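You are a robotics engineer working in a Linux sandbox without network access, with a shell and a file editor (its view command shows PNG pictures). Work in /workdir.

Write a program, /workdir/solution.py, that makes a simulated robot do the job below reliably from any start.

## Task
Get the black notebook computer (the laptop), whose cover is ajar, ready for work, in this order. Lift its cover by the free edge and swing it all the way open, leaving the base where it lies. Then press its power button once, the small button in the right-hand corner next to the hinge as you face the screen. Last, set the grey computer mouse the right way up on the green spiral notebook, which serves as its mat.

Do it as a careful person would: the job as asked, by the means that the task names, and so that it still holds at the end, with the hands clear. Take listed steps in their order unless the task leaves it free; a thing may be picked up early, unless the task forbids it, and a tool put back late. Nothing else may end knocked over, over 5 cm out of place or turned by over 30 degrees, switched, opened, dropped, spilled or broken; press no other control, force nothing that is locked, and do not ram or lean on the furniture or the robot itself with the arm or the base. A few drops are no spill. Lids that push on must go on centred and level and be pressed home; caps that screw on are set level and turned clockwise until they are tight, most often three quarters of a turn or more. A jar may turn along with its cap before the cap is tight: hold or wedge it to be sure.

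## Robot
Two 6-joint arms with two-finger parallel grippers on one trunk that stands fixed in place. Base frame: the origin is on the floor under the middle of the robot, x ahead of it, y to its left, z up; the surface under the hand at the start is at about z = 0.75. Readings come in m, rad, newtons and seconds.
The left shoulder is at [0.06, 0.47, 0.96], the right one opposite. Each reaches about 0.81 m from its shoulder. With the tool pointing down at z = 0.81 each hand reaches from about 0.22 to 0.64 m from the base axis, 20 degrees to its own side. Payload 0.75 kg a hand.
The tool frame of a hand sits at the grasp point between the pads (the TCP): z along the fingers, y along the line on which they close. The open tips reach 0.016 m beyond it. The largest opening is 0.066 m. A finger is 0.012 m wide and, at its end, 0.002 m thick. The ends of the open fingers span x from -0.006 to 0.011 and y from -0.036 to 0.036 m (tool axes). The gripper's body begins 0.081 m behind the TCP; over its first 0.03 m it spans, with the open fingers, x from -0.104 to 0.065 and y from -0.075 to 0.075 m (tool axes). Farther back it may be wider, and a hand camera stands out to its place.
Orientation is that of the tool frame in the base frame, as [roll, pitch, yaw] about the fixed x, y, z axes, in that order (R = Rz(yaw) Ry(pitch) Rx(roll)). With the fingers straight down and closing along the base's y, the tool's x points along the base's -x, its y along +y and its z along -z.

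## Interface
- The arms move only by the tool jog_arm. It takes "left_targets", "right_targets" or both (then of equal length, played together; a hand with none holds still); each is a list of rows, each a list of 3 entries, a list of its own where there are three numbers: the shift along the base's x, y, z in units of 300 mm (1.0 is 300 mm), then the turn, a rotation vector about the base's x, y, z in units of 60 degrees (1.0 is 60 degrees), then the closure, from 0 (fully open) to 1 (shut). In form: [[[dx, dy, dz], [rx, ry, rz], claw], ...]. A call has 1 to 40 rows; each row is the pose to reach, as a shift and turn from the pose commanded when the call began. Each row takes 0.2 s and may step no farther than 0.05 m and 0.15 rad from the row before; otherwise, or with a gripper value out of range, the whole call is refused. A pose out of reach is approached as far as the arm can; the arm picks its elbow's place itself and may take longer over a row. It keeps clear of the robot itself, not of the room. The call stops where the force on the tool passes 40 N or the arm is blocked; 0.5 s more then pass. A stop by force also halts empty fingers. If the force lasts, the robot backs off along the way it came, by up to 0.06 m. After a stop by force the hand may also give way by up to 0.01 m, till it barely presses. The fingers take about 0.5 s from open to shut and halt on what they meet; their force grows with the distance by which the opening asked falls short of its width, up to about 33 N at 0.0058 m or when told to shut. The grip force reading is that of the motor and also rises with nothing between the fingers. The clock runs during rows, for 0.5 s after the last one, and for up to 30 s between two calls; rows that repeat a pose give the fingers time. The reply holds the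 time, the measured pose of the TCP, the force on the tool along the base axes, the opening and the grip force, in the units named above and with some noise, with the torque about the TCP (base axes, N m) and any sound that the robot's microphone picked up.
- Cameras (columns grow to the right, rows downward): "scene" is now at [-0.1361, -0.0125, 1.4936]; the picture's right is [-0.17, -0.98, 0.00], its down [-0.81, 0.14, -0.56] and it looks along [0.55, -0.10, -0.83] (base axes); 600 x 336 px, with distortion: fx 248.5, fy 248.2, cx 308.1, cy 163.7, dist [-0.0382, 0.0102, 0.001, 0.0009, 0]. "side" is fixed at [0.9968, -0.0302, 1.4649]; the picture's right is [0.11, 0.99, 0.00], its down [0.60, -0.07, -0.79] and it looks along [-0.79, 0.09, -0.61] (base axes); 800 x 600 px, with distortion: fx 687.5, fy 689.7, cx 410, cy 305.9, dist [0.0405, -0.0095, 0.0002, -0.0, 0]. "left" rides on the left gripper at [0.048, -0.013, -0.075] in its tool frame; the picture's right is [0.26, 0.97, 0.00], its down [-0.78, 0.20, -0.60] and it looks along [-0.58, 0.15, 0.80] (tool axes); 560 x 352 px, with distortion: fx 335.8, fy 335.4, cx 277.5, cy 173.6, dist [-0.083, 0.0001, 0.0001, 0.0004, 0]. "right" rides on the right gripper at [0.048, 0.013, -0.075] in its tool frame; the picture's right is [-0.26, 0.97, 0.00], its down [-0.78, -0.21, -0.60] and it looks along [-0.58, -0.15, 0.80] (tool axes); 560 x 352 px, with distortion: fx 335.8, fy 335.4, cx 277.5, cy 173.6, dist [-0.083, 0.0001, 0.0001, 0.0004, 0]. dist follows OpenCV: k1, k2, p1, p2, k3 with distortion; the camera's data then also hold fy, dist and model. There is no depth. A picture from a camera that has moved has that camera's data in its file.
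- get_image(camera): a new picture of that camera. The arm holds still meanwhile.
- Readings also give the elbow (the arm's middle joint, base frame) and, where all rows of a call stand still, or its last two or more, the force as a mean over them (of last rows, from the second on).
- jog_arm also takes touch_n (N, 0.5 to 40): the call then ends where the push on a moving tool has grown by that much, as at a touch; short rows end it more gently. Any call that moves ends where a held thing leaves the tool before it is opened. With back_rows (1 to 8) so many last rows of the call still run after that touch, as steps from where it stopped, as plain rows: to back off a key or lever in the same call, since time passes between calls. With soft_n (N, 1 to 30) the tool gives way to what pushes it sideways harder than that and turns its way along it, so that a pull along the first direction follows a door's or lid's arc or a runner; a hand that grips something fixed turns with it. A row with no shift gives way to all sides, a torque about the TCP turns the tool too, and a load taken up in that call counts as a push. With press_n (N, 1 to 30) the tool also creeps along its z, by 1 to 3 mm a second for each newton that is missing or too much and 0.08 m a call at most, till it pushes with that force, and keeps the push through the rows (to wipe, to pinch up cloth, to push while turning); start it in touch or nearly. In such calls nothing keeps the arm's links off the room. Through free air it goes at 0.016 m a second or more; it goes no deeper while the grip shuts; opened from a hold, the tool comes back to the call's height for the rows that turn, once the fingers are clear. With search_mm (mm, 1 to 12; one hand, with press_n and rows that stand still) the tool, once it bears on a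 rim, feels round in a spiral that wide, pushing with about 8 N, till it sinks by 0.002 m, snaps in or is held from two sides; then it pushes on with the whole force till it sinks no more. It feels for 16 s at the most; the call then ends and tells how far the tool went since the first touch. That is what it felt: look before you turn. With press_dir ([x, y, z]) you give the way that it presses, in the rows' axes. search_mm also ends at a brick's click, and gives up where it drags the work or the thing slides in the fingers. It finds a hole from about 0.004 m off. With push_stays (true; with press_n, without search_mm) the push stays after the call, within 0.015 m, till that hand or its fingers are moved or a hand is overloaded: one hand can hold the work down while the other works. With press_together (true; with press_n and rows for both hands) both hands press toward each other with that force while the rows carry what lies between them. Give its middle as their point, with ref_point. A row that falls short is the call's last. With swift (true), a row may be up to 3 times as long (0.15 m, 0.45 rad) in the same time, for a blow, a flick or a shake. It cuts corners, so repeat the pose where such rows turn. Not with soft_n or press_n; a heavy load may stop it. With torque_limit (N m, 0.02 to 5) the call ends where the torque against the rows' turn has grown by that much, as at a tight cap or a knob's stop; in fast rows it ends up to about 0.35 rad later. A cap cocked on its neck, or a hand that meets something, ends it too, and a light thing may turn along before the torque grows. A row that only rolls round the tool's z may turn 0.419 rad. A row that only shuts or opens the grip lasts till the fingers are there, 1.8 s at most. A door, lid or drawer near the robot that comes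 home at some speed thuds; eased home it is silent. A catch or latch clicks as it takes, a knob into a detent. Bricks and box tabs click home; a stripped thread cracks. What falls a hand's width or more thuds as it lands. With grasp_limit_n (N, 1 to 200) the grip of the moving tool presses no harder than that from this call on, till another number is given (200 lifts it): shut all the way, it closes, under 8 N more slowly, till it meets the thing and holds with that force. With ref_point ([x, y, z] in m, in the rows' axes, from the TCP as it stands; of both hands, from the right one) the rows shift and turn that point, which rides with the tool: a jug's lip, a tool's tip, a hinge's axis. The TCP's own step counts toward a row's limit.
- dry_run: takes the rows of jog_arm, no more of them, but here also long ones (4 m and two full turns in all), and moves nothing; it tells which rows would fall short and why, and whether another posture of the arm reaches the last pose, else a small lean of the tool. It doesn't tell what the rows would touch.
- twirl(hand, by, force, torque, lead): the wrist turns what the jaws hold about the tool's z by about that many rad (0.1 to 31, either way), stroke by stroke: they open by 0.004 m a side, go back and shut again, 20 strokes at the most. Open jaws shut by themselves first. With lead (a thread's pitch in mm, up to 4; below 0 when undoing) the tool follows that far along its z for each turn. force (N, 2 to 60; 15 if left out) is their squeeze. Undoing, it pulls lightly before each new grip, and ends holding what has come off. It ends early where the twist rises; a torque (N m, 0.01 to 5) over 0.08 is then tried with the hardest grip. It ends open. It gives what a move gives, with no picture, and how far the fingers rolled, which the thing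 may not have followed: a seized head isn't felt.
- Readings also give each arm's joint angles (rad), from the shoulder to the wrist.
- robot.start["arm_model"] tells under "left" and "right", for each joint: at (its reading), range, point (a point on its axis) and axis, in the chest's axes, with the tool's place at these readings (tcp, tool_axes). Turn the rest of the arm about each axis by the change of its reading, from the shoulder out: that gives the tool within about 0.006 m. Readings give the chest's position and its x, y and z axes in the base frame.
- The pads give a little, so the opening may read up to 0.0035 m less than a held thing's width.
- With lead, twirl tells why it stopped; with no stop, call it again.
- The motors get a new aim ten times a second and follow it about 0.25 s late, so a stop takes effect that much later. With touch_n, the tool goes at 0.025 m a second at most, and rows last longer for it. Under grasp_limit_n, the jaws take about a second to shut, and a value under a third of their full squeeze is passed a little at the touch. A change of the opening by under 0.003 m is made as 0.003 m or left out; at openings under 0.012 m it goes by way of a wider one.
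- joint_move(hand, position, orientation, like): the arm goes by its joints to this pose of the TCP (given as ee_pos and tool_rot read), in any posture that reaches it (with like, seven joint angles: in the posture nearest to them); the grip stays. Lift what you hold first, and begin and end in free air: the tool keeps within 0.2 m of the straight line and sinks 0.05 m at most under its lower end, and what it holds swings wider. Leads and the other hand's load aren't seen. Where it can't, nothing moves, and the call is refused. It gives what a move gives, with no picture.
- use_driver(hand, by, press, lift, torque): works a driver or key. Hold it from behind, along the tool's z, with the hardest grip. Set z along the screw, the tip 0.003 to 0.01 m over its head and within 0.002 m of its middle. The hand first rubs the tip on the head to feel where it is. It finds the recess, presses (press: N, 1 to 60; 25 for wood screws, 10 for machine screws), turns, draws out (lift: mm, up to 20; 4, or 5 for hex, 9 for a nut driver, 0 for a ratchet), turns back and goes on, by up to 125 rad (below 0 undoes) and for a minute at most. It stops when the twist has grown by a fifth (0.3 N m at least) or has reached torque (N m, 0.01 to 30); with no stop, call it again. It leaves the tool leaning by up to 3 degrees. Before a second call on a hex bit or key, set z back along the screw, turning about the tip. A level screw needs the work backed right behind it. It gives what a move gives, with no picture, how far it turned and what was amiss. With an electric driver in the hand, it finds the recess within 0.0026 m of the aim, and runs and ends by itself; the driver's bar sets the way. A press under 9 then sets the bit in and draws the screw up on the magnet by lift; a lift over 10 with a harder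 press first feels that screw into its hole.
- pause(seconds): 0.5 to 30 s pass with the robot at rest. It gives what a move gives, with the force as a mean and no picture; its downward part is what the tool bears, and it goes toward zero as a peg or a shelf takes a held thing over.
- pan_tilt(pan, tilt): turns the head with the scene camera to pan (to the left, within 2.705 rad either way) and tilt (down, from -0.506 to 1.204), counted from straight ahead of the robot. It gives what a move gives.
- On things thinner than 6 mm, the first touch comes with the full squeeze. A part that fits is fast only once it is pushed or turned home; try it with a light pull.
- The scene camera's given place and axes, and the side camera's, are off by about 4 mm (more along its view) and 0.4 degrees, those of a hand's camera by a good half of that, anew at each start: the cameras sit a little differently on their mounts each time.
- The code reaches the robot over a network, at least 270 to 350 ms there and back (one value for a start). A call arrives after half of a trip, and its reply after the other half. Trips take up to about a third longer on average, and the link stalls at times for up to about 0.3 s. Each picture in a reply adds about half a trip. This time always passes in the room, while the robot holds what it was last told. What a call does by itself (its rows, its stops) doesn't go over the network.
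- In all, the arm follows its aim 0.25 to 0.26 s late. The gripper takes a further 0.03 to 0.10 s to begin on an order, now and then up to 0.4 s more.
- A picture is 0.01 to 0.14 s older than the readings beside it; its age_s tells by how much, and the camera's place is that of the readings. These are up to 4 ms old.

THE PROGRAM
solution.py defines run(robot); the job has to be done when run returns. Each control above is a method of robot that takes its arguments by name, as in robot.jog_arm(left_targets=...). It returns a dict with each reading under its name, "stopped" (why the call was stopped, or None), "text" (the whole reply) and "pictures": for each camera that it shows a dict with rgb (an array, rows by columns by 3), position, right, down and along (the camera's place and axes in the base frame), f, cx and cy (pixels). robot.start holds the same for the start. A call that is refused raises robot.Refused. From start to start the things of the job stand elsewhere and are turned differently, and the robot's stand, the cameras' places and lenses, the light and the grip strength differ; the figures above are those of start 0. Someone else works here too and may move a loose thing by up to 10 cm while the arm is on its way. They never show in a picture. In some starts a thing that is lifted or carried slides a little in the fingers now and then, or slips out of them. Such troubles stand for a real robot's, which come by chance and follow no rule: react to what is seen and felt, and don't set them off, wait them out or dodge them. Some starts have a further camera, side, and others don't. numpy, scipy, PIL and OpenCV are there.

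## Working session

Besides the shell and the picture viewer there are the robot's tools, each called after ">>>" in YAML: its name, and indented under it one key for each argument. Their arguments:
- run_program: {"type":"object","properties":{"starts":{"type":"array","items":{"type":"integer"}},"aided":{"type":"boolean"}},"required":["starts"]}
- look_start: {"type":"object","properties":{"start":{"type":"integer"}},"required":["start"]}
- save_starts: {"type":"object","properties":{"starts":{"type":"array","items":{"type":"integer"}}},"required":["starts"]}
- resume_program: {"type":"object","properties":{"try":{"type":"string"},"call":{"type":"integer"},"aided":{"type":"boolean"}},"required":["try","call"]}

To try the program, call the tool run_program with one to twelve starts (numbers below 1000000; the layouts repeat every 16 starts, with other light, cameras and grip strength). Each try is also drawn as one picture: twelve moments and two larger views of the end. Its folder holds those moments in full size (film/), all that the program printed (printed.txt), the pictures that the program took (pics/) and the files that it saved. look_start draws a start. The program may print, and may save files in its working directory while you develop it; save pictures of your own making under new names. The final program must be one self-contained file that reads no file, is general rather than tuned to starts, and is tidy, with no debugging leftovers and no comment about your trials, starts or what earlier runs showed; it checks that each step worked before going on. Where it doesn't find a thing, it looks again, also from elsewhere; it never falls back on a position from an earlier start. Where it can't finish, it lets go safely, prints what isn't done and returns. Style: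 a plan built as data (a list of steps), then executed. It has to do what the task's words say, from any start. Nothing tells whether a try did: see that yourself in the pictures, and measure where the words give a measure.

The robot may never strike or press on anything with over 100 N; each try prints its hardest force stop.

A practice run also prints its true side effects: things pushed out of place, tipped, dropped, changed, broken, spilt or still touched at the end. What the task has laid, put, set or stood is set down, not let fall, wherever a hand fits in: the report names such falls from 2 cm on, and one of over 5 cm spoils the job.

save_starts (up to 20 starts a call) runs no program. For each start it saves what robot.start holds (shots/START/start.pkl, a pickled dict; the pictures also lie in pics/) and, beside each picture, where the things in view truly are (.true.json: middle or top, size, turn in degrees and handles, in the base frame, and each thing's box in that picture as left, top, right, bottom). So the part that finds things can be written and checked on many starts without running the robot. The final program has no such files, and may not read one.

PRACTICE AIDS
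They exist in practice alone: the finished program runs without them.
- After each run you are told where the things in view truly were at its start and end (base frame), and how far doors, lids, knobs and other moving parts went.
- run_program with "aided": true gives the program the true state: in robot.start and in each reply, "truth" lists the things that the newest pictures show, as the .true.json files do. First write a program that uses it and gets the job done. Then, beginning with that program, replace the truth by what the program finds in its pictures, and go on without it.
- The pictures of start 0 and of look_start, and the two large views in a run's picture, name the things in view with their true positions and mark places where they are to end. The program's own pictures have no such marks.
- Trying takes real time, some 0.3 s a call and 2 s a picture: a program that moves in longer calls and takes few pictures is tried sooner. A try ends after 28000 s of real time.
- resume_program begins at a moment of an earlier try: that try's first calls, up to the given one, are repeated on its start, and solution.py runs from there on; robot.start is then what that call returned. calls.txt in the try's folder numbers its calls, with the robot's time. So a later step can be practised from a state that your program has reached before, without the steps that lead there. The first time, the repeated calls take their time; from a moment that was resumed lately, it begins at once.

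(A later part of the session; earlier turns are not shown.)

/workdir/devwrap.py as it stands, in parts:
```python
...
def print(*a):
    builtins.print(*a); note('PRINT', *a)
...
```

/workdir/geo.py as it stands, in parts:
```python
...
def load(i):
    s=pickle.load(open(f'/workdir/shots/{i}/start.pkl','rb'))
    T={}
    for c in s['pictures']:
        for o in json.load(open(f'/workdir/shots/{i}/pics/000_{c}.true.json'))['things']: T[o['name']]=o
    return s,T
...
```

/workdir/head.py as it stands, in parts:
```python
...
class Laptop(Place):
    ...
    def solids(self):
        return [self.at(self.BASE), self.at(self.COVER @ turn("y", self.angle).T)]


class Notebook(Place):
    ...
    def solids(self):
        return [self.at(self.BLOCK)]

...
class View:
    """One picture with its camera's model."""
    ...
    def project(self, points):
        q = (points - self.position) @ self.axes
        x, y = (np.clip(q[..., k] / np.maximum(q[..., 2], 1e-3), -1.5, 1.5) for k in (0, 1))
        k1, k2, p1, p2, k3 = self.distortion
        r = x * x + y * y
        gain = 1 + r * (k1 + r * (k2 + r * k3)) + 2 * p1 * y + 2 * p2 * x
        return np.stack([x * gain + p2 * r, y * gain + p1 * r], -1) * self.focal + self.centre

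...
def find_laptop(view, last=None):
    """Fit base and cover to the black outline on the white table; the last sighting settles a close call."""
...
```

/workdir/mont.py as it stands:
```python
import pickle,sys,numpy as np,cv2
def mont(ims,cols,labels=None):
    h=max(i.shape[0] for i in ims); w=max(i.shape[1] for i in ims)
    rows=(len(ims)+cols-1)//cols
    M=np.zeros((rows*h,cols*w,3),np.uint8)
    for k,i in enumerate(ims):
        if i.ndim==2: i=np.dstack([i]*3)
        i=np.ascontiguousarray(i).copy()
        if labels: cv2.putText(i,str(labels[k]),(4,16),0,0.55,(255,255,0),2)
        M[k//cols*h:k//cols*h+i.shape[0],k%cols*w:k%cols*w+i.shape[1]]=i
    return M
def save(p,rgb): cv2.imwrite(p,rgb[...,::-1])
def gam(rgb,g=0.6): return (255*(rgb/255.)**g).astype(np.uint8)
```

```bash
cd /workdir && cat tail.py; cat devwrap.py; cat mk.sh seg.sh ms.sh
```

```text
# ---------------------------------------------------------------- the robot

class Arm:
    """One arm. Moves count from the measured pose, which works off the lag of the soft joints."""

    def __init__(self, rig, name, side):
        self.rig, self.name = rig, name
        self.shoulder = np.array([0.06, 0.47 * side, 0.96])
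        self.rest = Pose(self.shoulder + [0.24, 0, 0.12], pointing(90, 90))
        self.rest_posture = [0, -0.4, 0, 2.0, 0, 1.6, 1.57 * side]
        self.resting = False
        self.aim = self.pose.pos
        self.opening = OPEN
        self.camera_error = np.zeros(3)
        self.trail = []  # the poses by which the hand gets back into free air, the nearest last

    @property
    def pose(self):
        readings = self.rig.readings
        return Pose(np.array(readings[self.name + "_ee_pos"]),
                    Rotation.from_euler("xyz", readings[self.name + "_tool_rot"]).as_matrix())

    @property
    def force(self):
        return np.array(self.rig.readings[self.name + "_contact_force"])

    @property
    def width(self):
        return self.rig.readings[self.name + "_grip_width"]

    def rows(self, shift, rot, opening, step):
        spin = Rotation.from_matrix(rot @ self.pose.rot.T).as_rotvec()
        change = opening - self.opening
        count = int(np.clip(np.ceil(max(np.linalg.norm(shift) / step, abs(change) / 2 / step,
                                        np.linalg.norm(spin) / 0.12)), 1, 30))
        return [[(shift * part / 0.3).tolist(), (spin * part / np.radians(60)).tolist(),
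                 float(np.clip(1 - (self.opening + change * part) / OPEN, 0, 1))]
                for part in np.arange(1, count + 1) / count]

    def move(self, goal=None, opening=None, step=0.025, keep_lag=True, linger=0, **options):
        goal = goal or self.pose
        opening = self.opening if opening is None else opening
        shift = goal.pos - (self.pose.pos if keep_lag else self.aim)
        rows = self.rows(shift, goal.rot, opening, step)
        reply = self.rig.call("jog_arm", **{self.name + "_targets": rows + rows[-1:] * linger}, **options)
        self.aim, self.opening = self.aim + shift, opening
        moved(self, goal, reply)  #DEV
        self.rig.heed_stop(reply)

    def reach(self, goal, within=0.012, **options):
        for _ in range(3):
            self.move(goal, **options)
            if np.linalg.norm(goal.pos - self.pose.pos) < within:
                break

    def creep(self, goal, step, start=None):
        """Keep to a straight line by short moves, each of which corrects the one before."""
        start = start or self.pose
        way, spin = goal.pos - start.pos, Rotation.from_matrix(goal.rot @ start.rot.T).as_rotvec()
        length = np.linalg.norm(way)
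        for _ in range(int((length + 0.04) / step)):
            done = (self.pose.pos - start.pos) @ unit(way)
            if done > length - step / 3:
                break
            part = min((done + step) / length, 1)
            self.move(Pose(start.pos + part * way, Rotation.from_rotvec(part * spin).as_matrix() @ start.rot), step=0.012)

    def can_reach(self, goal):
        rows = self.rows(goal.pos - self.aim, goal.rot, self.opening, 0.04)
        return "fall short" not in self.rig.call("dry_run", **{self.name + "_targets": rows})["text"]

    def travel(self, goal, posture):
        reply = self.rig.call("joint_move", hand=self.name, position=goal.pos.tolist(), like=list(map(float, posture)),
                              orientation=Rotation.from_matrix(goal.rot).as_euler("xyz").tolist())
        self.aim, self.resting = goal.pos, goal is self.rest and not reply["stopped"]
        moved(self, goal, reply)  #DEV
        self.rig.heed_stop(reply)

    def enter(self, trail, posture, opening=OPEN):
        """Swing over to the first pose, set the fingers and go on through the others."""
        self.travel(trail[0], posture)
        if opening != self.opening:
            self.move(opening=opening)
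        self.trail = trail[:1]
        for pose in trail[1:]:
            self.move(pose, step=0.015)
            self.trail.append(pose)

    def bear_down(self, goal, force, depth=0.02, until=lambda: False):
        """Sink in short steps till the hand bears on something with about that force."""
        stalled = False
        for _ in range(30):
            height, load = self.pose.pos[2], self.force[2] - FRICTION
            if until() or load > force and (stalled or load > 10):
                return
            if height < goal.pos[2] - depth:
                break
            drop = np.clip((force + 5 - load) / STIFFNESS, 0.002, 0.006)
            over = self.pose if stalled or load > 5 else goal
            self.move(Pose(np.r_[over.pos[:2], height - drop], over.rot), step=0.003)
            stalled = height - self.pose.pos[2] < drop / 2
        raise Trouble(f"the {self.name} hand felt nothing under it")

    def ease(self):
        """Take the push off what the hand bears on, without lifting it."""
        for _ in range(6):
            if self.force[2] > FRICTION - 2:
                self.move(shifted(self.pose, 0.0025 * Z))

    def withdraw(self):
        """Back out along the trail and go to rest with open fingers."""
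        while self.trail:
            with suppress(Trouble):
                self.reach(self.trail.pop())
        if not self.resting:
            self.travel(self.rest, self.rest_posture)
        if self.opening != OPEN:
            self.move(opening=OPEN)

    def look(self, calibrate=False):
        """A picture from the hand; with open fingers it can also tell how the camera sits."""
        view = self.rig.look(self.name)
        if calibrate:
            self.camera_error = find_fingertips(view, self.pose) - FINGERTIPS
            note('camera', self.camera_error * 1000)  #DEV
        view.position -= self.pose.rot @ self.camera_error
        return view


class Rig:
    """The robot with its newest readings and what it has heard."""

    def __init__(self, robot):
        self.robot, self.readings = robot, dict(robot.start)
        self.head = np.array(robot.start["head pan, tilt"], float)
        self.clicks = self.button_clicks = 0
        self.last_laptop = None
        self.arms = self.left, self.right = Arm(self, "left", 1), Arm(self, "right", -1)

    def call(self, control, **arguments):
        try:
            reply = getattr(self.robot, control)(**arguments)
        except self.robot.Refused as refusal:
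            raise Trouble(f"{control} was refused ({refusal})") from None
        self.readings.update(reply)
        self.clicks += str(reply.get("heard")).count("click")
        return reply

    def heed_stop(self, reply):
        """A stop of either arm resets the aims of both."""
        if reply["stopped"]:
            for arm in self.arms:
                arm.aim = arm.pose.pos
            raise Trouble(reply["stopped"])

    def look(self, camera):
        return View(self.call("get_image", camera=camera)["pictures"][camera])

    def search(self, finder, name):
        """What finder makes out in the scene picture, with the head turned elsewhere if need be."""
        for pan, tilt in self.head + [(0.35, 0.05), (-0.25, 0.1), (0.1, -0.2), (0, 0)]:
            found = finder(self.look("scene"))
            if found is not None:
                return found
            self.call("pan_tilt", pan=float(pan), tilt=float(min(tilt, 1.2)))
        raise Trouble(f"the {name} is nowhere to be seen")

    def laptop(self):
        self.last_laptop = self.search(lambda view: find_laptop(view, self.last_laptop), "laptop")
        return self.last_laptop

    def notebook(self):
        return self.search(find_notebook, "notebook")

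    def clear_hands(self):
        for arm, _ in itertools.product(self.arms, range(2)):
            with suppress(Trouble):
                arm.withdraw()


# ---------------------------------------------------------------- the cover

def hook(laptop, side, angle, depth=0.022, opening=OPEN, gap=0.0, back=0.0):
    """The left hand with its lower finger by depth past the free edge and gap short of the cover, then drawn back."""
    dip = np.interp(angle, [20, 40, 60, 105], [37, 38, 50, 27])
    skew = np.interp(angle, [20, 46, 105], [25, 27, 23])
    rot = laptop.axes @ turn("y", dip) @ turn("z", -skew) @ pointing(0, 0, 90)
    tip = turn("y", angle) @ [-COVER_LENGTH, side, -gap] + turn("y", max(angle, dip)) @ X * depth - turn("y", dip) @ X * back
    return Pose(laptop.at(tip) - rot @ [0, -opening / 2, FINGERTIPS[2]], rot)


def hook_trail(laptop, side, angle):
    before, under = (hook(laptop, side, angle, 0.025, gap=0.018, back=back) for back in (0.043, 0))
    return [shifted(before, 0.06 * Z), before, under]


def hooked_angle(left, laptop, side):
    """The cover's angle as the lower finger tells it; the way out follows the cover."""
    x, _, z = laptop.local(left.pose.pos + left.pose.rot @ [0, -left.width / 2, FINGERTIPS[2]])
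    angle = np.degrees(np.arctan2(z, -x))
    angle += 0.09 * max(38 - angle, 0)
    left.trail = hook_trail(laptop, side, angle)
    return angle


def confirm_place(rig, laptop):
    """The laptop must still lie where it was seen before the hand came."""
    now = find_laptop(rig.look("scene"))
    if now is not None and np.linalg.norm(now.origin - laptop.origin) > 0.02:
        raise Trouble("the laptop has moved")


def lift_cover(rig):
    """One finger pins the base from the side while the other hand levers the free edge up.

    The arm is too soft to lift the stiff cover, so it follows with open jaws and the shutting finger lifts.
    """
    laptop, left, right = rig.laptop(), rig.left, rig.right
    rot = laptop.axes @ pointing(27, 105, 27)
    pin = Pose(laptop.at([BASE_FRONT + 0.055, 0.025 - HALF_WIDTH, 0]) - rot @ [0, -0.008, FINGERTIPS[2]], rot)
    way = np.array([[0.008, -0.09, 0.11], [0.008, -0.06, 0.016], [0.008, 0, 0.018]]) @ laptop.axes.T
    right.enter([shifted(pin, offset) for offset in way], [0, 0.5, 0, 2.4, 1.2, 1.1, -2.6], 0.016)
    right.bear_down(pin, 17, depth=0.03)
    confirm_place(rig, laptop)

    side, angle = max(0.0, -0.11 - laptop.origin[1]), laptop.angle
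    left.enter(hook_trail(laptop, side, angle), HOOK_POSTURE)
    try:
        for _ in range(14):
            for ahead, opening, inward in ((0, OPEN, 0.007), (6, 0.014, -0.007)):
                goal = shifted(hook(laptop, side, angle + ahead, 0.032, opening), laptop.axes @ [inward, 0, 0.03])
                left.move(goal, opening, step=0.007, keep_lag=False)
                angle = max(hooked_angle(left, laptop, side), angle - 2)
            note('felt', round(angle, 1))  #DEV
            if angle > HALF_OPEN + 4:
                break
    finally:
        left.move(shifted(left.pose, 0.01 * Z), OPEN, keep_lag=False, linger=2)


def swing_cover(rig):
    """One hand presses on the palm rest while the other pushes the free edge round to the hinge's stop."""
    laptop, left, right = rig.laptop(), rig.left, rig.right
    side, angle = 0.075, laptop.angle
    rot = laptop.axes @ pointing(68, 87, -95)
    pin = Pose(laptop.at([BASE_FRONT + 0.035, side, 0.01]) - rot @ Z * FINGERTIPS[2], rot)
    way = np.array([[-0.055, -0.15, 0.25], [-0.045, -0.01, 0.07], [0.005, 0.005, 0.02], [0, 0, 0]]) @ laptop.axes.T
    right.enter([shifted(pin, offset) for offset in way], [0.5, 0.5, 0, 2.0, 0.4, 0.4, -2.4], 0.0)
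    pressing = dict(press_n=18, press_dir=[0, 0, -1], push_stays=True)
    right.move(linger=9, **pressing)
    right.trail[-2:] = [shifted(right.pose, 0.03 * Z), right.pose]
    right.move(shifted(right.pose, laptop.axes @ [-0.008, 0, 0]), step=0.002, linger=2, **pressing)  # takes up the play

    left.enter(hook_trail(laptop, side, angle), HOOK_POSTURE)
    least_lag = np.inf
    for _ in range(20):
        left.move(hook(laptop, side, angle + np.clip(FULLY_OPEN - 5 - angle, 2, 8)), step=0.007)
        angle, lag = hooked_angle(left, laptop, side), np.linalg.norm((left.aim - left.pose.pos)[:2])
        note('felt', round(angle, 1))  #DEV
        if angle > FULLY_OPEN + 11 or angle > FULLY_OPEN - 7 and lag > least_lag + 0.006:
            break
        if angle > FULLY_OPEN - 15:
            least_lag = min(least_lag, lag)
    left.move(shifted(left.pose, 0.01 * Z), step=0.01, keep_lag=False)


# ---------------------------------------------------------------- the button

def press_button(rig):
    """The right hand's camera leads the fingertips onto the button; they sink till it clicks."""
    laptop, right = rig.laptop(), rig.right
    rot = laptop.axes @ pointing(65, 0, 180)

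    def over(button, back, up, aside=0.0):
        return Pose(button + laptop.axes @ [0.0015 - back, aside, up] - rot @ (FINGERTIPS - 0.005 * X), rot)

    corner = laptop.at(BUTTON_CORNER)
    right.enter([over(corner, 0.13, 0.24), over(corner, 0.045, 0.1)], [0.6, 0.4, 0, 1.8, -0.3, 0.7, -2.3])
    right.look(calibrate=True)
    for aside in (0, 0.025, -0.025):
        right.move(over(corner, 0.026, 0.055, aside), 0.03, step=0.01)
        button = find_button(right.look(), corner, 0.03)
        if button is not None:
            break
    else:
        raise Trouble("the power button is nowhere to be seen")
    for back, up in ((0.016, 0.038), (0.007, 0.022)):
        right.move(over(button, back, up), step=0.008)
        button = find_button(right.look(), button, 0.015)
        if button is None:
            raise Trouble("the power button was lost from sight")
    right.move(over(button, 0, 0.01), step=0.008)
    right.move(opening=0.0)
    right.look()  #DEV
    right.trail.append(over(button, 0.01, 0.055))
    clicks = rig.clicks
    try:
        right.bear_down(over(button, 0, 0), 24, until=lambda: rig.clicks > clicks)
    finally:
        rig.clear_hands()
        rig.call("pause", seconds=3)
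        rig.button_clicks += rig.clicks - clicks


def button_was_pressed(rig):
    """Either sign will do, so that the button is never pressed a second time."""
    screen_is_lit(rig.look("scene"), rig.laptop())  #DEV
    return rig.button_clicks > 0 or screen_is_lit(rig.look("scene"), rig.laptop())


# ---------------------------------------------------------------- the mouse

def hover(left, place):
    """Bring the hand's camera straight over a place, turned so that the wrist has room left."""
    toward = place.origin - left.shoulder
    bearing = np.degrees(np.arctan2(-toward[1], toward[0]))
    heading = WRIST_RANGE - bearing - (WRIST_RANGE - bearing - place.yaw) % 180
    pose = Pose(np.r_[place.origin[:2], TABLE + 0.13], pointing(115, heading))
    if left.resting:
        left.travel(shifted(pose, 0.14 * Z), np.radians([bearing, 0, 0, 110, 0, 60, bearing + heading]))
    left.trail = [shifted(pose, 0.14 * Z)]
    left.move(pose)
    return heading


def locate_mouse(rig, notebook):
    """Check the scene camera's guess with the hand's camera, else search round the notebook with it."""
    guess = find_mouse(rig.look("scene"), notebook.origin, 0.4, least=0.8)
    around = [(-0.16, 0), (-0.16, 0.1), (-0.16, -0.08), (-0.07, 0), (-0.07, 0.12), (-0.16, 0.2), (0, 0.02)]
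    places = [Place(notebook.origin + [x, y, 0], 90) for x, y in around]
    for place in [guess] * (guess is not None) + places:
        with suppress(Trouble):
            heading = hover(rig.left, place)
            mouse = find_mouse(rig.left.look(calibrate=True), place.origin, 0.15)
            if mouse is not None:
                return mouse, heading if abs(folded(mouse.yaw - heading)) < 12 else hover(rig.left, mouse)
    raise Trouble("the mouse is nowhere to be seen")


def grasp(left, mouse, heading):
    """The fingertips on the table on both sides of the mouse's waist; near the robot the hand leans away from it."""
    for lean in range(0, 25, 4):
        rot = turn("y", lean) @ pointing(90, heading + folded(mouse.yaw - heading))
        goal = Pose(mouse.at([0.005, 0, abs(rot[2, 1]) * OPEN / 2]) - rot @ FINGERTIPS, rot)
        if left.can_reach(shifted(goal, [-0.005, 0, -0.005])):
            break
    note('lean', lean)  #DEV
    return goal


def straddle_mouse(rig, notebook):
    """Close in on the mouse under the hand's camera till the fingers stand on both sides of it."""
    left = rig.left
    mouse, heading = locate_mouse(rig, notebook)
    goal = grasp(left, mouse, heading)
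    for height, ahead in ((0.06, 0.035), (0.037, 0.02)):
        for _ in range(3):
            left.move(shifted(goal, goal.rot @ [ahead, 0, -height]), step=0.012)
            left.trail = [shifted(goal, 0.24 * Z), shifted(goal, 0.065 * Z)]
            before, view = mouse, left.look()
            mouse = find_mouse(view, mouse.origin, 0.12) or find_mouse(view, mouse.origin, 0.045, least=0.8)
            if mouse is None or abs(folded(mouse.yaw - heading)) > 30:
                raise Trouble("the mouse is no longer where it was seen")
            goal = grasp(left, mouse, heading)
            if np.linalg.norm(mouse.origin - before.origin) < height / 4:
                break
    left.creep(shifted(goal, 0.03 * Z), 0.008)
    left.bear_down(goal, 4, depth=0.018)
    left.look()  #DEV
    if left.pose.pos[2] > goal.pos[2] + 0.019:
        raise Trouble("the fingers did not get down beside the mouse")
    left.ease()
    return mouse


def holds_mouse(left):
    return left.opening == 0 and left.width > 0.045


def move_mouse(rig):
    """Carry the mouse low over the table, just as it lay, and set it down on the middle of the notebook."""
    left, notebook = rig.left, rig.notebook()
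    mouse = straddle_mouse(rig, notebook)
    try:
        left.move(opening=0.0, step=1.0, grasp_limit_n=20)
        if not holds_mouse(left):
            raise Trouble("the fingers missed the mouse")
        held = left.pose
        left.creep(shifted(held, [0.015, 0, CARRY_HEIGHT - max(mouse.origin[2] - TABLE, 0)]), 0.007)
        for _ in range(3):
            goal = shifted(held, notebook.origin - mouse.origin)
            left.creep(Pose(np.r_[goal.pos[:2], left.pose.pos[2]], goal.rot), 0.015)
            now = find_notebook(rig.look("scene"))
            left.look()  #DEV
            if now is None or np.linalg.norm(now.origin - notebook.origin) < 0.02:
                break
            notebook = now
        if not holds_mouse(left):
            raise Trouble("the mouse slipped out of the fingers")
        left.bear_down(goal, 4, depth=0.03)
    finally:
        let_go(left, mouse)


def let_go(left, mouse):
    """Set down what the hand still holds and open it slowly.

    The mouse's round sole tips easily to its right, so the fingers keep a little to its left as they rise.
    """
    if holds_mouse(left) and left.force[2] < FRICTION + 4:
        with suppress(Trouble):
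            left.bear_down(left.pose, 4, depth=0.06)
    left.trail = [shifted(left.pose, (left.rest.pos - left.pose.pos) * [0.2, 0.2, 0.7])]
    left.ease()
    clear = shifted(left.pose, mouse.axes @ [0, 0.001, 0])
    left.move(opening=OPEN, step=0.0016, linger=3)
    left.creep(shifted(clear, 0.024 * Z), 0.003, start=clear)
    left.creep(shifted(clear, 0.05 * Z), 0.01)
    left.move(shifted(left.pose, left.pose.rot @ [0.035, 0, -0.02]))  #DEV
    left.look()  #DEV


def mouse_on_notebook(rig):
    notebook = rig.notebook()
    mouse = find_mouse(rig.look("scene"), notebook.origin, 0.13)
    return mouse is not None and notebook.margin(mouse.at(SHELL)) > 0.003


# ---------------------------------------------------------------- the plan

Step = namedtuple("Step", "name act done attempts")

PLAN = [
    Step("lift the cover by its free edge", lift_cover, lambda rig: rig.laptop().angle > HALF_OPEN, 4),
    Step("swing the cover all the way open", swing_cover, lambda rig: rig.laptop().angle > FULLY_OPEN - 3, 4),
    Step("press the power button once", press_button, button_was_pressed, 4),
    Step("set the mouse on the notebook", move_mouse, mouse_on_notebook, 8),
    Step("leave the cover all the way open", swing_cover, lambda rig: rig.laptop().angle > FULLY_OPEN - 4, 1),
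]


def carry_out(rig, step):
    """Act till the step's check holds, with the hands clear for each check."""
    for attempt in range(step.attempts + 1):
        rig.clear_hands()
        try:
            if step.done(rig):
                return True
            note('=====', step.name, attempt)  #DEV
            if attempt < step.attempts:
                step.act(rig)
        except Trouble as trouble:
            print(f"Trying to {step.name}: {trouble}.")
    return False


def run(robot):
    rig = Rig(robot)
    for number, step in enumerate(PLAN):
        if not carry_out(rig, step):
            print("Not done: " + "; ".join(rest.name for rest in PLAN[number:]) + ".")
            return
    print("All steps are done.")


import pickle, builtins, sys
np.set_printoptions(precision=1, suppress=True, linewidth=250)
OUT = open('out.txt', 'w'); LOG = []; TRUE = {}; FIRST = {}
def fmt(a):
    return ' '.join(('[' + ' '.join(f'{v:.1f}'.replace('.0', '') for v in x) + ']') if isinstance(x, np.ndarray) else str(x) for x in a)
def note(*a):
    extra = ()
    if a[0] == 'laptop' and 'laptop lid' in TRUE:
        l = TRUE['laptop lid']; extra = ('ERR', a[1] - [l['pivot'][0] * 1000, l['pivot'][1] * 1000, -np.degrees(l['axis'][0]), l['now']])
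    if a[0] == 'mouse' and 'computer mouse' in TRUE:
        m = TRUE['computer mouse']; e = a[1] - [*(np.array(m['centre']) * 1000 - [0, 0, 19]), m['yaw'] + 90]; e[3] = (e[3] + 180) % 360 - 180; extra = ('ERR', e)
    if a[0] == 'notebook' and 'notebook' in TRUE:
        m = TRUE['notebook']; e = a[1] - [*(np.array(m['centre'][:2]) * 1000), m['yaw']]; e[2] = e[2] % 180 - 90; extra = ('ERR', e)
    builtins.print(f'   #{len(LOG) - 1}', fmt(a + extra), file=OUT, flush=True)
def print(*a):
    builtins.print(*a); note('PRINT', *a)
def moved(arm, goal, r):
    f = sys._getframe(2); who = f.f_code.co_name[:9]; st = ()
    if 'laptop lid' in TRUE:
        l, l0 = TRUE['laptop lid'], FIRST['laptop lid']; m, m0 = TRUE['computer mouse'], FIRST['computer mouse']
        st = ('| lid', l['now'], (np.array(l['pivot']) - l0['pivot']) * 1000, round(-np.degrees(l['axis'][0]), 1))
        if arm.name == 'left' and arm.rig.button_clicks: st = ('| m', np.array(m['centre']) * 1000, m['yaw'], m['tilt'])
        elif arm.name == 'left' and not arm.rig.right.resting: st += ('R', np.round(arm.rig.right.pose.pos * 1000), np.round(arm.rig.right.force))
    odd = [l[:150] for l in r['text'].split('\n') if l and not l.startswith(('left_', 'right_', 'left joints', 'right joints', 'chest', 'head', 't:'))]
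    builtins.print(fmt((len(LOG) - 1, arm.name[0], who, np.round(arm.pose.pos * 1000), 'e', np.round((arm.pose.pos - goal.pos) * 1000), round(np.degrees(Rotation.from_matrix(arm.pose.rot @ goal.rot.T).magnitude())),
        'lag', np.round((arm.aim - arm.pose.pos) * 1000), 'F', np.round(arm.force), 'w', round(arm.width * 1000)) + st + tuple(odd)), file=OUT, flush=True)
def keep(name, args, r):
    LOG.append((name, r))
    for o in r.get('truth') or []:
        TRUE[o['name']] = o; FIRST.setdefault(o['name'], o)
    return r
class Spy:
    def __init__(s, r): s.r = r; s.start = keep('start', {}, r.start); s.Refused = r.Refused
    def __getattr__(s, n): return lambda **k: keep(n, k, getattr(s.r, n)(**k))
real_run = run
def run(robot):
    try: real_run(Spy(robot))
    finally: pickle.dump(LOG, open('log.pkl', 'wb'))
#!/bin/bash
# mk.sh dev|final
if [ "$1" = final ]; then cat head.py tail.py | grep -v '#DEV' > solution.py; else cat head.py tail.py devwrap.py $2 > solution.py; fi
python3 -m py_compile solution.py && wc -l solution.py
#!/bin/bash
# seg.sh RUN FROM TO
awk -v a=$2 -v b=$3 '{n=$1; sub("#","",n); if (n+0>=a && n+0<=b) print}' runs/$1/out.txt | sed 's/stops so far.*N//; s/-0\([] ]\)/0\1/g' | cut -c1-${4:-150}
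#!/bin/bash
./seg.sh $1 $2 $3 130 | sed 's/ l / /; s/bear_down/bd/; s/creep/c/; s/ lag \[[^]]*\]//; s/ F \[\S* \S* / F/; s/\] w / w/; s/ | m//; s/\.0 / /' | cut -c1-80
```

```bash
cd /workdir && ./seg.sh 026_start108 0 62 190; grep laptop runs/026_start108/out.txt
```

```text
1 l withdraw [302 468 1076] e [2 -2 -5] 2 lag [-2 2 5] F [11 -2 6] w 66 | lid 19.9 [0 0 0] -0.0 R [308 -175 1114] [2 0 1]
2 r withdraw [302 -469 1076] e [2 1 -4] 1 lag [-2 -1 4] F [12 0 7] w 66 | lid 19.9 [0 0 0] -0.0
   #3 laptop [426 -125.6 0.1 18.3] 0.221 ERR [-18 4.4 0.1 -1.6]
   #3 ===== lift the cover by its free edge 0
   #4 laptop [426.5 -125.5 0.2 18] 0.22 ERR [-17.5 4.5 0.2 -1.9]
5 r enter [247 -384 893] e [0 -1 0] 1 lag [0 1 0] F [4 0 7] w 66 | lid 19.9 [0 0 0] -0.0
6 r enter [246 -384 892] e [0 1 -1] 0 lag [0 1 1] F [6 -3 2] w 16 | lid 19.9 [0 0 0] -0.0
7 r enter [242 -353 800] e [-4 0 1] 1 lag [4 1 0] F [-7 0 8] w 16 | lid 19.9 [0 0 0] -0.0
8 r enter [250 -294 798] e [4 -1 -3] 0 lag [0 2 2] F [5 -1 -2] w 16 | lid 19.9 [0 0 0] -0.0
9 r bear_down [240 -292 795] e [2 1 3] 1 lag [-2 1 0] F [6 -1 5] w 16 | lid 19.9 [0 0 0] -0.0
10 r bear_down [237 -292 788] e [-1 1 0] 0 lag [-1 0 0] F [3 -2 5] w 16 | lid 19.9 [0 0 0] -0.0
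11 r bear_down [234 -292 784] e [-4 1 1] 1 lag [3 -1 -1] F [-6 2 13] w 15 | lid 19.9 [-1 0 0] -0.0
12 r bear_down [234 -292 783] e [0 1 5] 1 lag [3 -1 -6] F [-7 0 25] w 14 | lid 19.9 [-1 0 0] -0.0
   #13 laptop [426.3 -126.7 -0.1 17.6] 0.215 ERR [-16.7 3.3 -0.1 -2.3]
14 l enter [186 -99 928] e [2 5 -9] 1 lag [-2 -5 9] F [0 16 2] w 66 | lid 19.8 [0 0 0] -0.0 R [234 -292 783] [-7 1 24]
15 l enter [182 -106 880] e [-1 -3 4] 1 lag [-1 -2 4] F [0 -3 4] w 66 | lid 19.8 [0 0 0] -0.0 R [234 -292 783] [-7 1 25]
16 l enter [190 -106 871] e [-28 -3 21] 1 lag [27 1 -16] F [-1 -3 5] w 66 | lid 19.8 [0 0 0] -0.0 R [234 -292 783] [-6 1 25] left hand out of reach, approached as far as the arm can: row 2 (
17 l lift_cove [210 -101 882] e [-26 3 -12] 3 lag [26 -3 12] F [0 1 -8] w 66 | lid 19.8 [0 0 0] -0.0 R [234 -292 783] [-6 0 26]
18 l lift_cove [196 -104 895] e [-23 0 -8] 0 lag [23 0 8] F [1 -13 -7] w 14 | lid 19.7 [0 0 0] -0.0 R [234 -292 783] [-6 2 26]
   #18 felt 27.1
19 l lift_cove [224 -101 916] e [-27 2 -12] 0 lag [27 -2 12] F [-2 0 -8] w 66 | lid 19.7 [0 0 0] -0.0 R [234 -292 783] [-6 0 25]
20 l lift_cove [214 -106 926] e [-23 -2 -9] 1 lag [23 2 9] F [2 -19 -6] w 14 | lid 19.7 [0 0 0] -0.0 R [234 -292 783] [-6 0 24]
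   #20 felt 34.4
21 l lift_cove [241 -102 942] e [-26 1 -13] 1 lag [26 -1 13] F [-1 0 -8] w 66 | lid 19.7 [0 0 0] -0.0 R [234 -292 783] [-6 0 25]
22 l lift_cove [230 -106 947] e [-23 -3 -8] 1 lag [23 3 8] F [2 -16 -5] w 14 | lid 19.6 [0 0 0] -0.0 R [234 -292 783] [-6 0 25]
   #22 felt 40.3
23 l lift_cove [255 -104 961] e [-26 -1 -13] 1 lag [26 1 13] F [0 -1 -8] w 66 | lid 19.6 [0 0 0] -0.0 R [234 -292 783] [-6 0 26]
24 l lift_cove [246 -106 963] e [-22 -3 -7] 1 lag [22 3 7] F [2 -20 -3] w 14 | lid 19.6 [0 0 0] -0.0 R [234 -292 783] [-7 0 25]
   #24 felt 45.3
25 l lift_cove [270 -105 975] e [-25 -2 -12] 1 lag [25 2 12] F [-2 0 -8] w 66 | lid 19.5 [0 0 0] -0.0 R [234 -292 783] [-7 0 25]
26 l lift_cove [259 -106 974] e [-23 -3 -8] 1 lag [23 3 8] F [5 -19 -3] w 14 | lid 19.5 [0 0 0] -0.0 R [234 -292 783] [-7 1 24]
   #26 felt 49.1
27 l lift_cove [281 -104 983] e [-26 -1 -12] 1 lag [26 1 12] F [-1 -5 -5] w 66 | lid 19.5 [0 0 0] -0.0 R [234 -292 783] [-7 1 24]
28 l lift_cove [270 -105 979] e [-22 -2 -10] 0 lag [22 2 10] F [4 -11 -6] w 14 | lid 19.5 [0 0 0] -0.0 R [234 -292 783] [-6 0 24]
   #28 felt 51.5
29 l lift_cove [289 -105 993] e [-27 -2 -8] 0 lag [27 2 8] F [-1 2 -6] w 66 | lid 19.4 [0 0 0] -0.0 R [234 -292 783] [-6 0 25]
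30 l lift_cove [277 -105 987] e [-23 -2 -8] 1 lag [23 2 8] F [2 -6 -5] w 14 | lid 19.4 [0 0 0] -0.0 R [234 -292 783] [-6 1 26]
   #30 felt 54.1
31 l lift_cove [254 -108 986] e [-23 -3 -11] 1 lag [23 3 11] F [3 -6 -7] w 66 | lid 19.4 [0 0 0] -0.0 R [234 -292 783] [-7 2 25]
32 l reach [295 -103 983] e [-3 0 12] 1 lag [26 2 -1] F [2 -13 2] w 66 | lid 19.4 [0 0 0] -0.0 R [234 -292 783] [-7 1 25]
33 l reach [298 -102 983] e [0 1 12] 1 lag [26 2 -13] F [0 -5 5] w 66 | lid 19.4 [0 0 0] -0.0 R [234 -292 783] [-6 2 25]
34 l reach [272 -102 984] e [4 1 -19] 2 lag [22 1 6] F [0 5 -6] w 66 | lid 19.3 [0 0 0] -0.0 R [234 -292 783] [-7 0 25]
35 l reach [268 -104 994] e [0 -1 -8] 1 lag [22 3 15] F [2 -1 -8] w 66 | lid 19.3 [0 0 0] -0.0 R [234 -292 783] [-7 0 25]
36 l reach [266 -106 1063] e [-2 -3 0] 0 lag [24 5 14] F [1 -1 -7] w 66 | lid 19.3 [0 0 0] -0.0 R [234 -292 783] [-6 1 25]
37 l withdraw [304 469 1075] e [4 -1 -5] 1 lag [-4 1 5] F [12 -1 4] w 66 | lid 19.3 [0 0 0] -0.0 R [234 -292 783] [-7 0 25]
38 r reach [242 -294 788] e [-5 -1 -12] 3 lag [7 0 6] F [-5 0 -8] w 16 | lid 19.2 [0 0 0] -0.0
39 r reach [250 -294 800] e [4 -1 -1] 1 lag [3 0 7] F [6 1 -13] w 16 | lid 19.2 [0 0 0] -0.0
40 r reach [244 -350 803] e [-2 3 4] 1 lag [6 -3 3] F [-7 2 -2] w 16 | lid 19.2 [0 0 0] -0.0
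41 r reach [246 -384 891] e [0 -1 -1] 1 lag [5 -2 4] F [-3 2 -11] w 16 | lid 19.2 [0 0 0] -0.0
42 r withdraw [300 -470 1070] e [0 0 -10] 2 lag [0 0 10] F [1 -2 -9] w 16 | lid 19.2 [0 0 0] -0.0
43 r withdraw [300 -470 1072] e [0 0 2] 0 lag [-1 0 8] F [-1 1 -9] w 66 | lid 19.2 [0 0 0] -0.0
   #44 laptop [426.6 -125.8 0.1 17.3] 0.221 ERR [-17.4 4.2 0.1 -1.9]
   #44 ===== lift the cover by its free edge 1
   #45 laptop [426.7 -125.7 0.1 17.3] 0.221 ERR [-17.3 4.3 0.1 -1.9]
46 r enter [247 -384 894] e [1 -1 1] 1 lag [-1 1 -1] F [3 -2 6] w 66 | lid 19.2 [0 0 0] -0.0
47 r enter [246 -383 893] e [0 1 0] 0 lag [0 0 -1] F [4 -2 6] w 16 | lid 19.2 [0 0 0] -0.0
48 r enter [243 -354 800] e [-3 -1 2] 1 lag [3 1 -2] F [-7 0 9] w 16 | lid 19.2 [0 0 0] -0.0
49 r enter [250 -293 798] e [4 0 -2] 0 lag [-2 2 0] F [5 -2 2] w 16 | lid 19.2 [0 0 0] -0.0
50 r bear_down [239 -292 793] e [2 1 0] 1 lag [-3 0 0] F [6 -1 5] w 16 | lid 19.2 [0 0 0] -0.0
51 r bear_down [233 -293 787] e [-5 0 0] 1 lag [2 0 -1] F [-7 0 9] w 16 | lid 19.2 [0 0 0] -0.0
52 r bear_down [237 -292 783] e [-1 1 2] 1 lag [2 -1 -3] F [-7 2 17] w 15 | lid 19.2 [0 0 0] -0.0
53 r bear_down [238 -291 783] e [0 1 5] 1 lag [2 -1 -7] F [-7 -1 27] w 14 | lid 19.2 [0 0 0] -0.0
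   #54 laptop [426.5 -126.7 -0.1 16.5] 0.213 ERR [-17.5 3.3 -0.1 -2.7]
55 l enter [184 -98 925] e [2 5 -8] 1 lag [-2 -5 8] F [0 16 2] w 66 | lid 19.2 [0 0 0] -0.0 R [238 -291 783] [-7 0 28]
56 l enter [182 -106 877] e [-1 -3 4] 0 lag [-1 -2 5] F [1 -2 4] w 66 | lid 19.1 [0 0 0] -0.0 R [238 -291 783] [-6 -1 28]
57 l enter [185 -106 871] e [-32 -3 24] 1 lag [31 1 -19] F [-2 -2 5] w 66 | lid 19.1 [0 0 0] -0.0 R [238 -291 783] [-7 -1 29] left hand out of reach, approached as far as the arm can: row 2 
58 l lift_cove [204 -100 883] e [-31 4 -7] 2 lag [31 -4 7] F [0 -1 -8] w 66 | lid 19.1 [0 0 0] -0.0 R [238 -291 783] [-7 -1 28]
59 l lift_cove [191 -103 900] e [-28 0 -4] 1 lag [28 0 4] F [1 -18 -7] w 14 | lid 19.0 [0 0 0] -0.0 R [238 -291 783] [-7 0 28]
   #59 felt 27.4
60 l lift_cove [221 -100 922] e [-31 3 -8] 1 lag [31 -3 8] F [-1 -1 -8] w 66 | lid 19.0 [0 0 0] -0.0 R [238 -291 783] [-6 -1 28]
61 l lift_cove [211 -103 930] e [-28 0 -7] 0 lag [28 0 7] F [1 -8 -7] w 14 | lid 19.0 [0 0 0] -0.0 R [238 -291 783] [-6 -1 28]
   #61 felt 34.8
62 l lift_cove [238 -103 949] e [-30 0 -7] 0 lag [30 0 7] F [-2 -1 -7] w 66 | lid 19.0 [0 0 0] -0.0 R [238 -291 783] [-8 -1 27]
   #3 laptop [426 -125.6 0.1 18.3] 0.221 ERR [-18 4.4 0.1 -1.6]
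   #4 laptop [426.5 -125.5 0.2 18] 0.22 ERR [-17.5 4.5 0.2 -1.9]
   #13 laptop [426.3 -126.7 -0.1 17.6] 0.215 ERR [-16.7 3.3 -0.1 -2.3]
   #44 laptop [426.6 -125.8 0.1 17.3] 0.221 ERR [-17.4 4.2 0.1 -1.9]
   #45 laptop [426.7 -125.7 0.1 17.3] 0.221 ERR [-17.3 4.3 0.1 -1.9]
   #54 laptop [426.5 -126.7 -0.1 16.5] 0.213 ERR [-17.5 3.3 -0.1 -2.7]
   #87 laptop [426.6 -125.8 0.1 16.5] 0.222 ERR [-17.4 4.2 0.1 -2]
   #88 laptop [426.7 -126.1 0 16.4] 0.222 ERR [-17.3 3.9 0 -2.1]
   #97 laptop [426.6 -126.8 -0.2 16] 0.213 ERR [-17.4 3.2 -0.2 -2.5]
   #126 laptop [426.6 -125.7 0.2 15.8] 0.222 ERR [-17.4 4.3 0.2 -2.1]
   #127 laptop [426.6 -125.8 0.1 15.6] 0.223 ERR [-17.4 4.2 0.1 -2.3]
   #136 laptop [426.5 -126.7 -0.1 15.1] 0.214 ERR [-17.5 3.3 -0.1 -2.7]
   #165 laptop [426.6 -126.2 -0.1 15.3] 0.223 ERR [-17.4 3.8 -0.1 -1.9]
```

```bash
cd /workdir && cat t9.py; cat show.py; cat devlib.py | head -60
```

```text
from head import *
import head,pickle,glob,sys
np.set_printoptions(precision=0,suppress=True,linewidth=200)
SC=[];head.note=lambda *a:SC.append(round(a[2],2))
for f in sorted(sum([glob.glob(f'runs/{r}_*/log.pkl') for r in sys.argv[1:]],[])):
    L=pickle.load(open(f,'rb')); ids=[int(l.split()[0][1:]) for l in open(f[:-7]+'out.txt') if ' laptop [' in l]
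    last=None; print(f[5:-8],end=' ')
    for i in ids:
        r=L[i][1]; lid=[o for o in r['truth'] if o['name']=='laptop lid'][0]
        if last and abs(lid['now']-prev)<3 and i!=ids[-1]: continue
        prev=lid['now']
        last=l=find_laptop(View(r['pictures']['scene']),last)
        print(round(lid['now']),SC[-1],(l.origin-lid['pivot'])[:2]*1000,round(l.angle-lid['now'],1),end=' | ')
    print()
import sys,pickle
from mont import *
# usage: show.py run cols width idx[:x0,y0,x1,y1]...
L=pickle.load(open(f'runs/{sys.argv[1]}/log.pkl','rb')); cols=int(sys.argv[2]); W=int(sys.argv[3])
ims=[];lab=[]
for a in sys.argv[4:]:
    i=int(a.split(':')[0])
    for c,p in L[i][1]['pictures'].items():
        im=p['rgb']
        if ':' in a:
            x0,y0,x1,y1=map(int,a.split(':')[1].split(',')); im=im[y0:y1,x0:x1]
        ims.append(cv2.resize(gam(im,0.55),(W,int(W*im.shape[0]/im.shape[1])),interpolation=cv2.INTER_AREA if W<im.shape[1] else cv2.INTER_CUBIC));lab.append(f'{i} {L[i][0]}')
save('tmp/a.png',mont(ims,cols,lab))
import numpy as np, cv2, pickle
from scipy.spatial.transform import Rotation as Rot
np.set_printoptions(precision=4,suppress=True,linewidth=200)
def frame(z,x):
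    z=np.array(z,float);z/=np.linalg.norm(z);x=np.array(x,float);x=x-z*(x@z);x/=np.linalg.norm(x);return np.array([x,np.cross(z,x),z]).T
class Dev:
    def __init__(s,robot):
        s.r=robot; s.last=robot.start; s.log=[('start',robot.start)]
        s.cmd={h:np.array(robot.start.get(h+"_ee_pos",[0,0,0.])) for h in ('left','right')}
        s.claw={h:float(np.clip(1-robot.start.get(h+"_grip_width",.066)/0.066,0,1)) for h in ('left','right')}
    def pose(s,h): return np.array(s.last[h+'_ee_pos']),Rot.from_euler('xyz',s.last[h+'_tool_rot']).as_matrix()
    def note(s,tag,r):
        s.log.append((tag,r))
        if 'left_ee_pos' in r: s.last=r
        return r
    def truth(s,r=None): return {o['name']:o for o in (r or s.log[-1][1]).get('truth',[])}
    def path(s,h,way,tag='',step=0.03,turn=0.12,hold=0,ramp=False,**kw):
        p0,R0=s.pose(h); p,R,c=p0,R0,s.claw[h]; rows=[]
        for w in way:
            p1=p if w[0] is None else np.array(w[0],float); R1=R if w[1] is None else w[1]; c1=c if w[2] is None else w[2]
            rv=Rot.from_matrix(R1@R.T).as_rotvec()
            n=max(1,int(np.ceil(max(np.linalg.norm(p1-p)/step,np.linalg.norm(rv)/turn,abs(c1-c)*.033/step*ramp))))
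            for k in range(1,n+1):
                f=k/n
                rows.append([((p+(p1-p)*f-p0)/0.3).tolist(),((Rot.from_rotvec(rv*f)*Rot.from_matrix(R@R0.T)).as_rotvec()/(np.pi/3)).tolist(),float(c+(c1-c)*f if ramp else c1)])
            p,R,c=p1,R1,c1
        rows+=[rows[-1]]*hold
        r=s.note(tag,s.r.jog_arm(**{h+'_targets':rows},**kw)); s.claw[h]=c
        a,b=s.pose(h); s.cmd[h]=s.cmd[h]+p-p0
        if r['stopped']: s.cmd={k:s.pose(k)[0] for k in s.cmd}
        print(f"{len(s.log)-1} {tag} t={r['t']:.1f} n={len(rows)} pos",a,'err',np.round((a-p)*1000,1),np.round(np.degrees(Rot.from_matrix(b@R.T).as_rotvec()),1),'lag',np.round((s.cmd[h]-a)*1000),'F',r[h+'_contact_force'],'w',r[h+'_grip_width'],r[h+'_grip_force'],(r['stopped'] or '')[:70],[l for l in r['text'].split('\n') if 'sound' in l.lower() or 'heard' in l.lower()] or '')
        return r
    def go(s,h,p=None,R=None,c=None,tag='',**kw): return s.path(h,[(p,R,c)],tag,**kw)
    def pic(s,cam,tag=''):
        r=s.note(tag or cam,s.r.get_image(camera=cam)); return r['pictures'][cam]
    def save(s): pickle.dump(s.log,open('log.pkl','wb'))
import builtins
OUT=open('out.txt','w')
def print(*a): builtins.print(*a,file=OUT,flush=True)
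def say(*a): builtins.print(*a); print(*a)
def run(robot):
    d=Dev(robot)
    try: main(d)
    finally: d.save()
from scipy.optimize import least_squares
class Arm:
    def __init__(s,st,h):
        m=st['arm_model'][h]; s.at=np.array(m['at']); s.rng=np.array(m['range']); c=np.array(st['chest position'])
        s.pt=np.array(m['point'])+c; s.ax=np.array(m['axis']); s.tcp=np.array(m['tcp'])+c; s.R=np.array(m['tool_axes']).T
    def fk(s,q):
        R=np.eye(3);t=np.zeros(3)
        for i in (0,1,3,4,5,6):
            r=cv2.Rodrigues(s.ax[i]*(q[i]-s.at[i]))[0]
            t=t+R@(s.pt[i]-r@s.pt[i]); R=R@r
        return (R@s.tcp+t,R@s.R)
    def ik(s,p,R,q0):
        def f(q):
            a,b=s.fk(q); return np.r_[a-p,0.2*Rot.from_matrix(b@R.T).as_rotvec(),q[2]]
        r=least_squares(f,np.array(q0,float)); return r.x
def ori(el,az,roll):
```

```bash
cd /workdir && cat > t13.py <<'E'
from head import *
import head,pickle,sys
from mont import *
L=pickle.load(open(f'runs/{sys.argv[1]}/log.pkl','rb'))
r=L[int(sys.argv[2])][1]; v=View(r['pictures']['scene'])
lid=[o for o in r['truth'] if o['name']=='laptop lid'][0]
l=find_laptop(v); t=Laptop(lid['pivot'][0],lid['pivot'][1],-np.degrees(lid['axis'][0]),lid['now'])
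print(l.origin,l.angle,t.origin,t.angle, v.position)
uv=v.project(np.vstack(t.solids())); x0,y0=np.maximum(uv.min(0).astype(int)-25,0); x1,y1=uv.max(0).astype(int)+25
Zm=6
base=cv2.resize(gam(r['pictures']['scene']['rgb'][y0:y1,x0:x1],0.55),None,fx=Zm,fy=Zm,interpolation=cv2.INTER_CUBIC)
im=base.copy()
for lap,c in ((l,(255,0,0)),(t,(0,255,0))):
    for s in lap.solids():
        h=cv2.convexHull(np.int32((v.project(s)+0.5-[x0,y0])*Zm-0.5))
        cv2.polylines(im,[h],True,c,1)
save('tmp/a.png',im)
E
python3 t13.py 026_start108 3
```

```text
[ 0.42603046 -0.12561252  0.772     ] 18.259477718408608 [ 0.444 -0.13   0.772] 19.9 [-0.136  -0.0194  1.4957]
```

View /workdir/tmp/a.png

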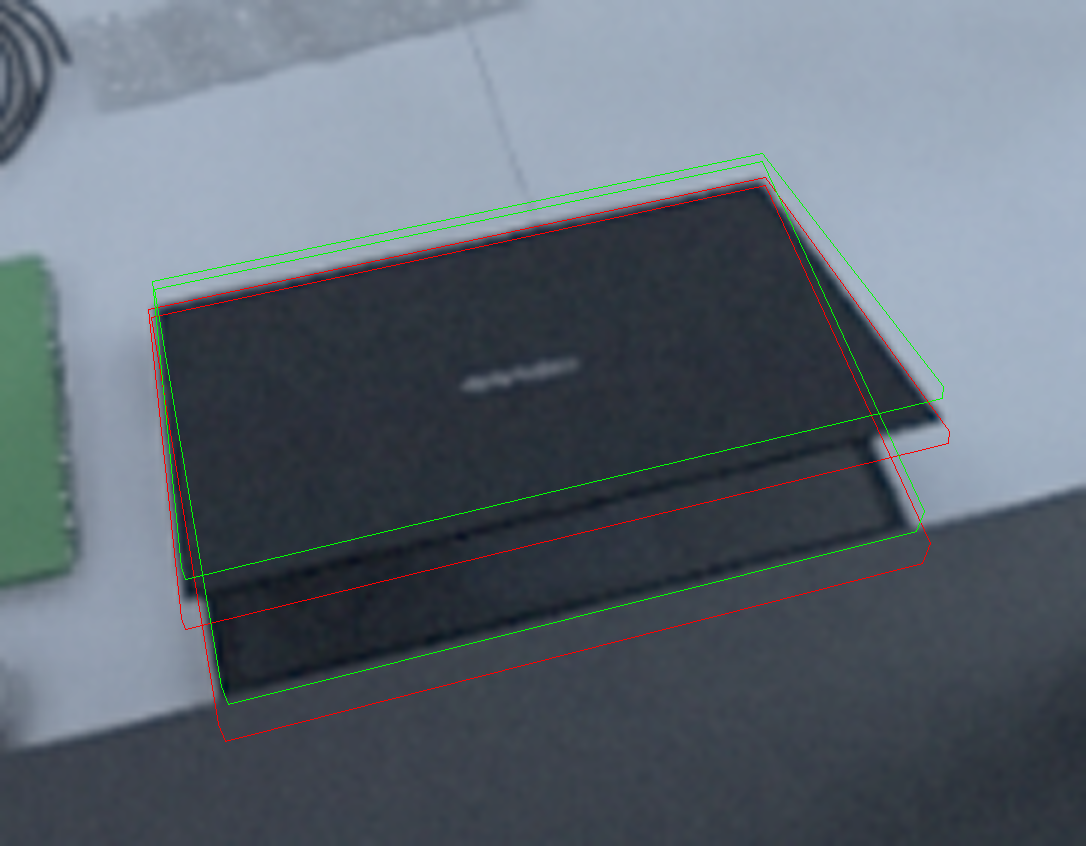

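```bash
cd /workdir && cat > t14.py <<'E'
import pickle,glob,numpy as np,json
for f in sorted(glob.glob('runs/02[56]_*/log.pkl')):
    L=pickle.load(open(f,'rb')); T={o['name']:o for o in L[0][1]['truth']}
    p=L[0][1]['pictures']['scene']
    print(f[5:-8],[ (n[:8],T[n].get('size')) for n in T if 'laptop' in n or 'mouse' in n or 'notebook' in n], p['f'],p['position'],p['rgb'].shape)
print(T['laptop lid']); print([T[n] for n in T if n=='laptop'])
E
python3 t14.py; ls shots
```

```text
025_start12 [('laptop l', None), ('computer', [0.063, 0.112, 0.038]), ('notebook', [0.155, 0.21, 0.013]), ('laptop', [0.36, 0.245, 0.021])] 256.3 [-0.1322  0.0144  1.4988] (336, 600, 3)
025_start13 [('laptop l', None), ('computer', [0.063, 0.112, 0.038]), ('notebook', [0.155, 0.21, 0.013]), ('laptop', [0.36, 0.245, 0.021])] 242.9 [-0.1382  0.0034  1.4902] (336, 600, 3)
025_start15 [('laptop l', None), ('computer', [0.063, 0.112, 0.038]), ('notebook', [0.155, 0.21, 0.013]), ('laptop', [0.36, 0.245, 0.021])] 244.1 [-0.1261 -0.0123  1.5076] (336, 600, 3)
025_start4 [('laptop l', None), ('computer', [0.063, 0.112, 0.038]), ('notebook', [0.155, 0.21, 0.013]), ('laptop', [0.36, 0.245, 0.021])] 245.7 [-0.136  -0.0261  1.4981] (336, 600, 3)
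025_start5 [('laptop l', None), ('computer', [0.063, 0.112, 0.038]), ('notebook', [0.155, 0.21, 0.013]), ('laptop', [0.36, 0.245, 0.021])] 237.4 [-0.1242  0.0086  1.5101] (336, 600, 3)
025_start7 [('laptop l', None), ('computer', [0.063, 0.112, 0.038]), ('notebook', [0.155, 0.21, 0.013]), ('laptop', [0.36, 0.245, 0.021])] 221.2 [-0.1322 -0.002   1.4971] (336, 600, 3)
026_start101 [('laptop l', None), ('computer', [0.063, 0.112, 0.038]), ('notebook', [0.155, 0.21, 0.013]), ('laptop', [0.36, 0.245, 0.021])] 291.6 [-0.1314 -0.0176  1.501 ] (336, 600, 3)
026_start102 [('laptop l', None), ('computer', [0.063, 0.112, 0.038]), ('notebook', [0.155, 0.21, 0.013]), ('laptop', [0.36, 0.245, 0.021])] 229.0 [-1.2400e-01  1.4000e-03  1.5096e+00] (336, 600, 3)
026_start104 [('laptop l', None), ('computer', [0.063, 0.112, 0.038]), ('notebook', [0.155, 0.21, 0.013]), ('laptop', [0.36, 0.245, 0.021])] 255.4 [-0.1407 -0.0249  1.4923] (336, 600, 3)
026_start106 [('laptop l', None), ('computer', [0.063, 0.112, 0.038]), ('notebook', [0.155, 0.21, 0.013]), ('laptop', [0.36, 0.245, 0.021])] 222.0 [-0.1426 -0.0227  1.4895] (336, 600, 3)
026_start107 [('laptop l', None), ('computer', [0.063, 0.112, 0.038]), ('notebook', [0.155, 0.21, 0.013]), ('laptop', [0.36, 0.245, 0.021])] 269.4 [-0.138   0.0217  1.494 ] (336, 600, 3)
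026_start108 [('laptop l', None), ('computer', [0.063, 0.112, 0.038]), ('notebook', [0.155, 0.21, 0.013]), ('laptop', [0.36, 0.245, 0.021])] 273.8 [-0.136  -0.0194  1.4957] (336, 600, 3)
026_start113 [('laptop l', None), ('computer', [0.063, 0.112, 0.038]), ('notebook', [0.155, 0.21, 0.013]), ('laptop', [0.36, 0.245, 0.021])] 228.0 [-0.1327  0.0156  1.4985] (336, 600, 3)
026_start115 [('laptop l', None), ('computer', [0.063, 0.112, 0.038]), ('notebook', [0.155, 0.21, 0.013]), ('laptop', [0.36, 0.245, 0.021])] 216.0 [-0.1406 -0.0066  1.488 ] (336, 600, 3)
{'name': 'laptop lid', 'centre': [0.382, -0.13, 0.813], 'handles': [[0.271, -0.13, 0.853]], 'moves': 'turns', 'axis': [0.0, 1.0, 0.0], 'pivot': [0.494, -0.13, 0.772], 'now': 20.0, 'shut_open': [0.0, 105.0]}
[{'name': 'laptop', 'centre': [0.375, -0.13, 0.76], 'size': [0.36, 0.245, 0.021], 'yaw': 90.0, 'tilt': 0, 'foot_top_z': [0.75, 0.771]}]
0
1
10
11
12
13
14
15
2
3
4
5
6
7
8
9
```

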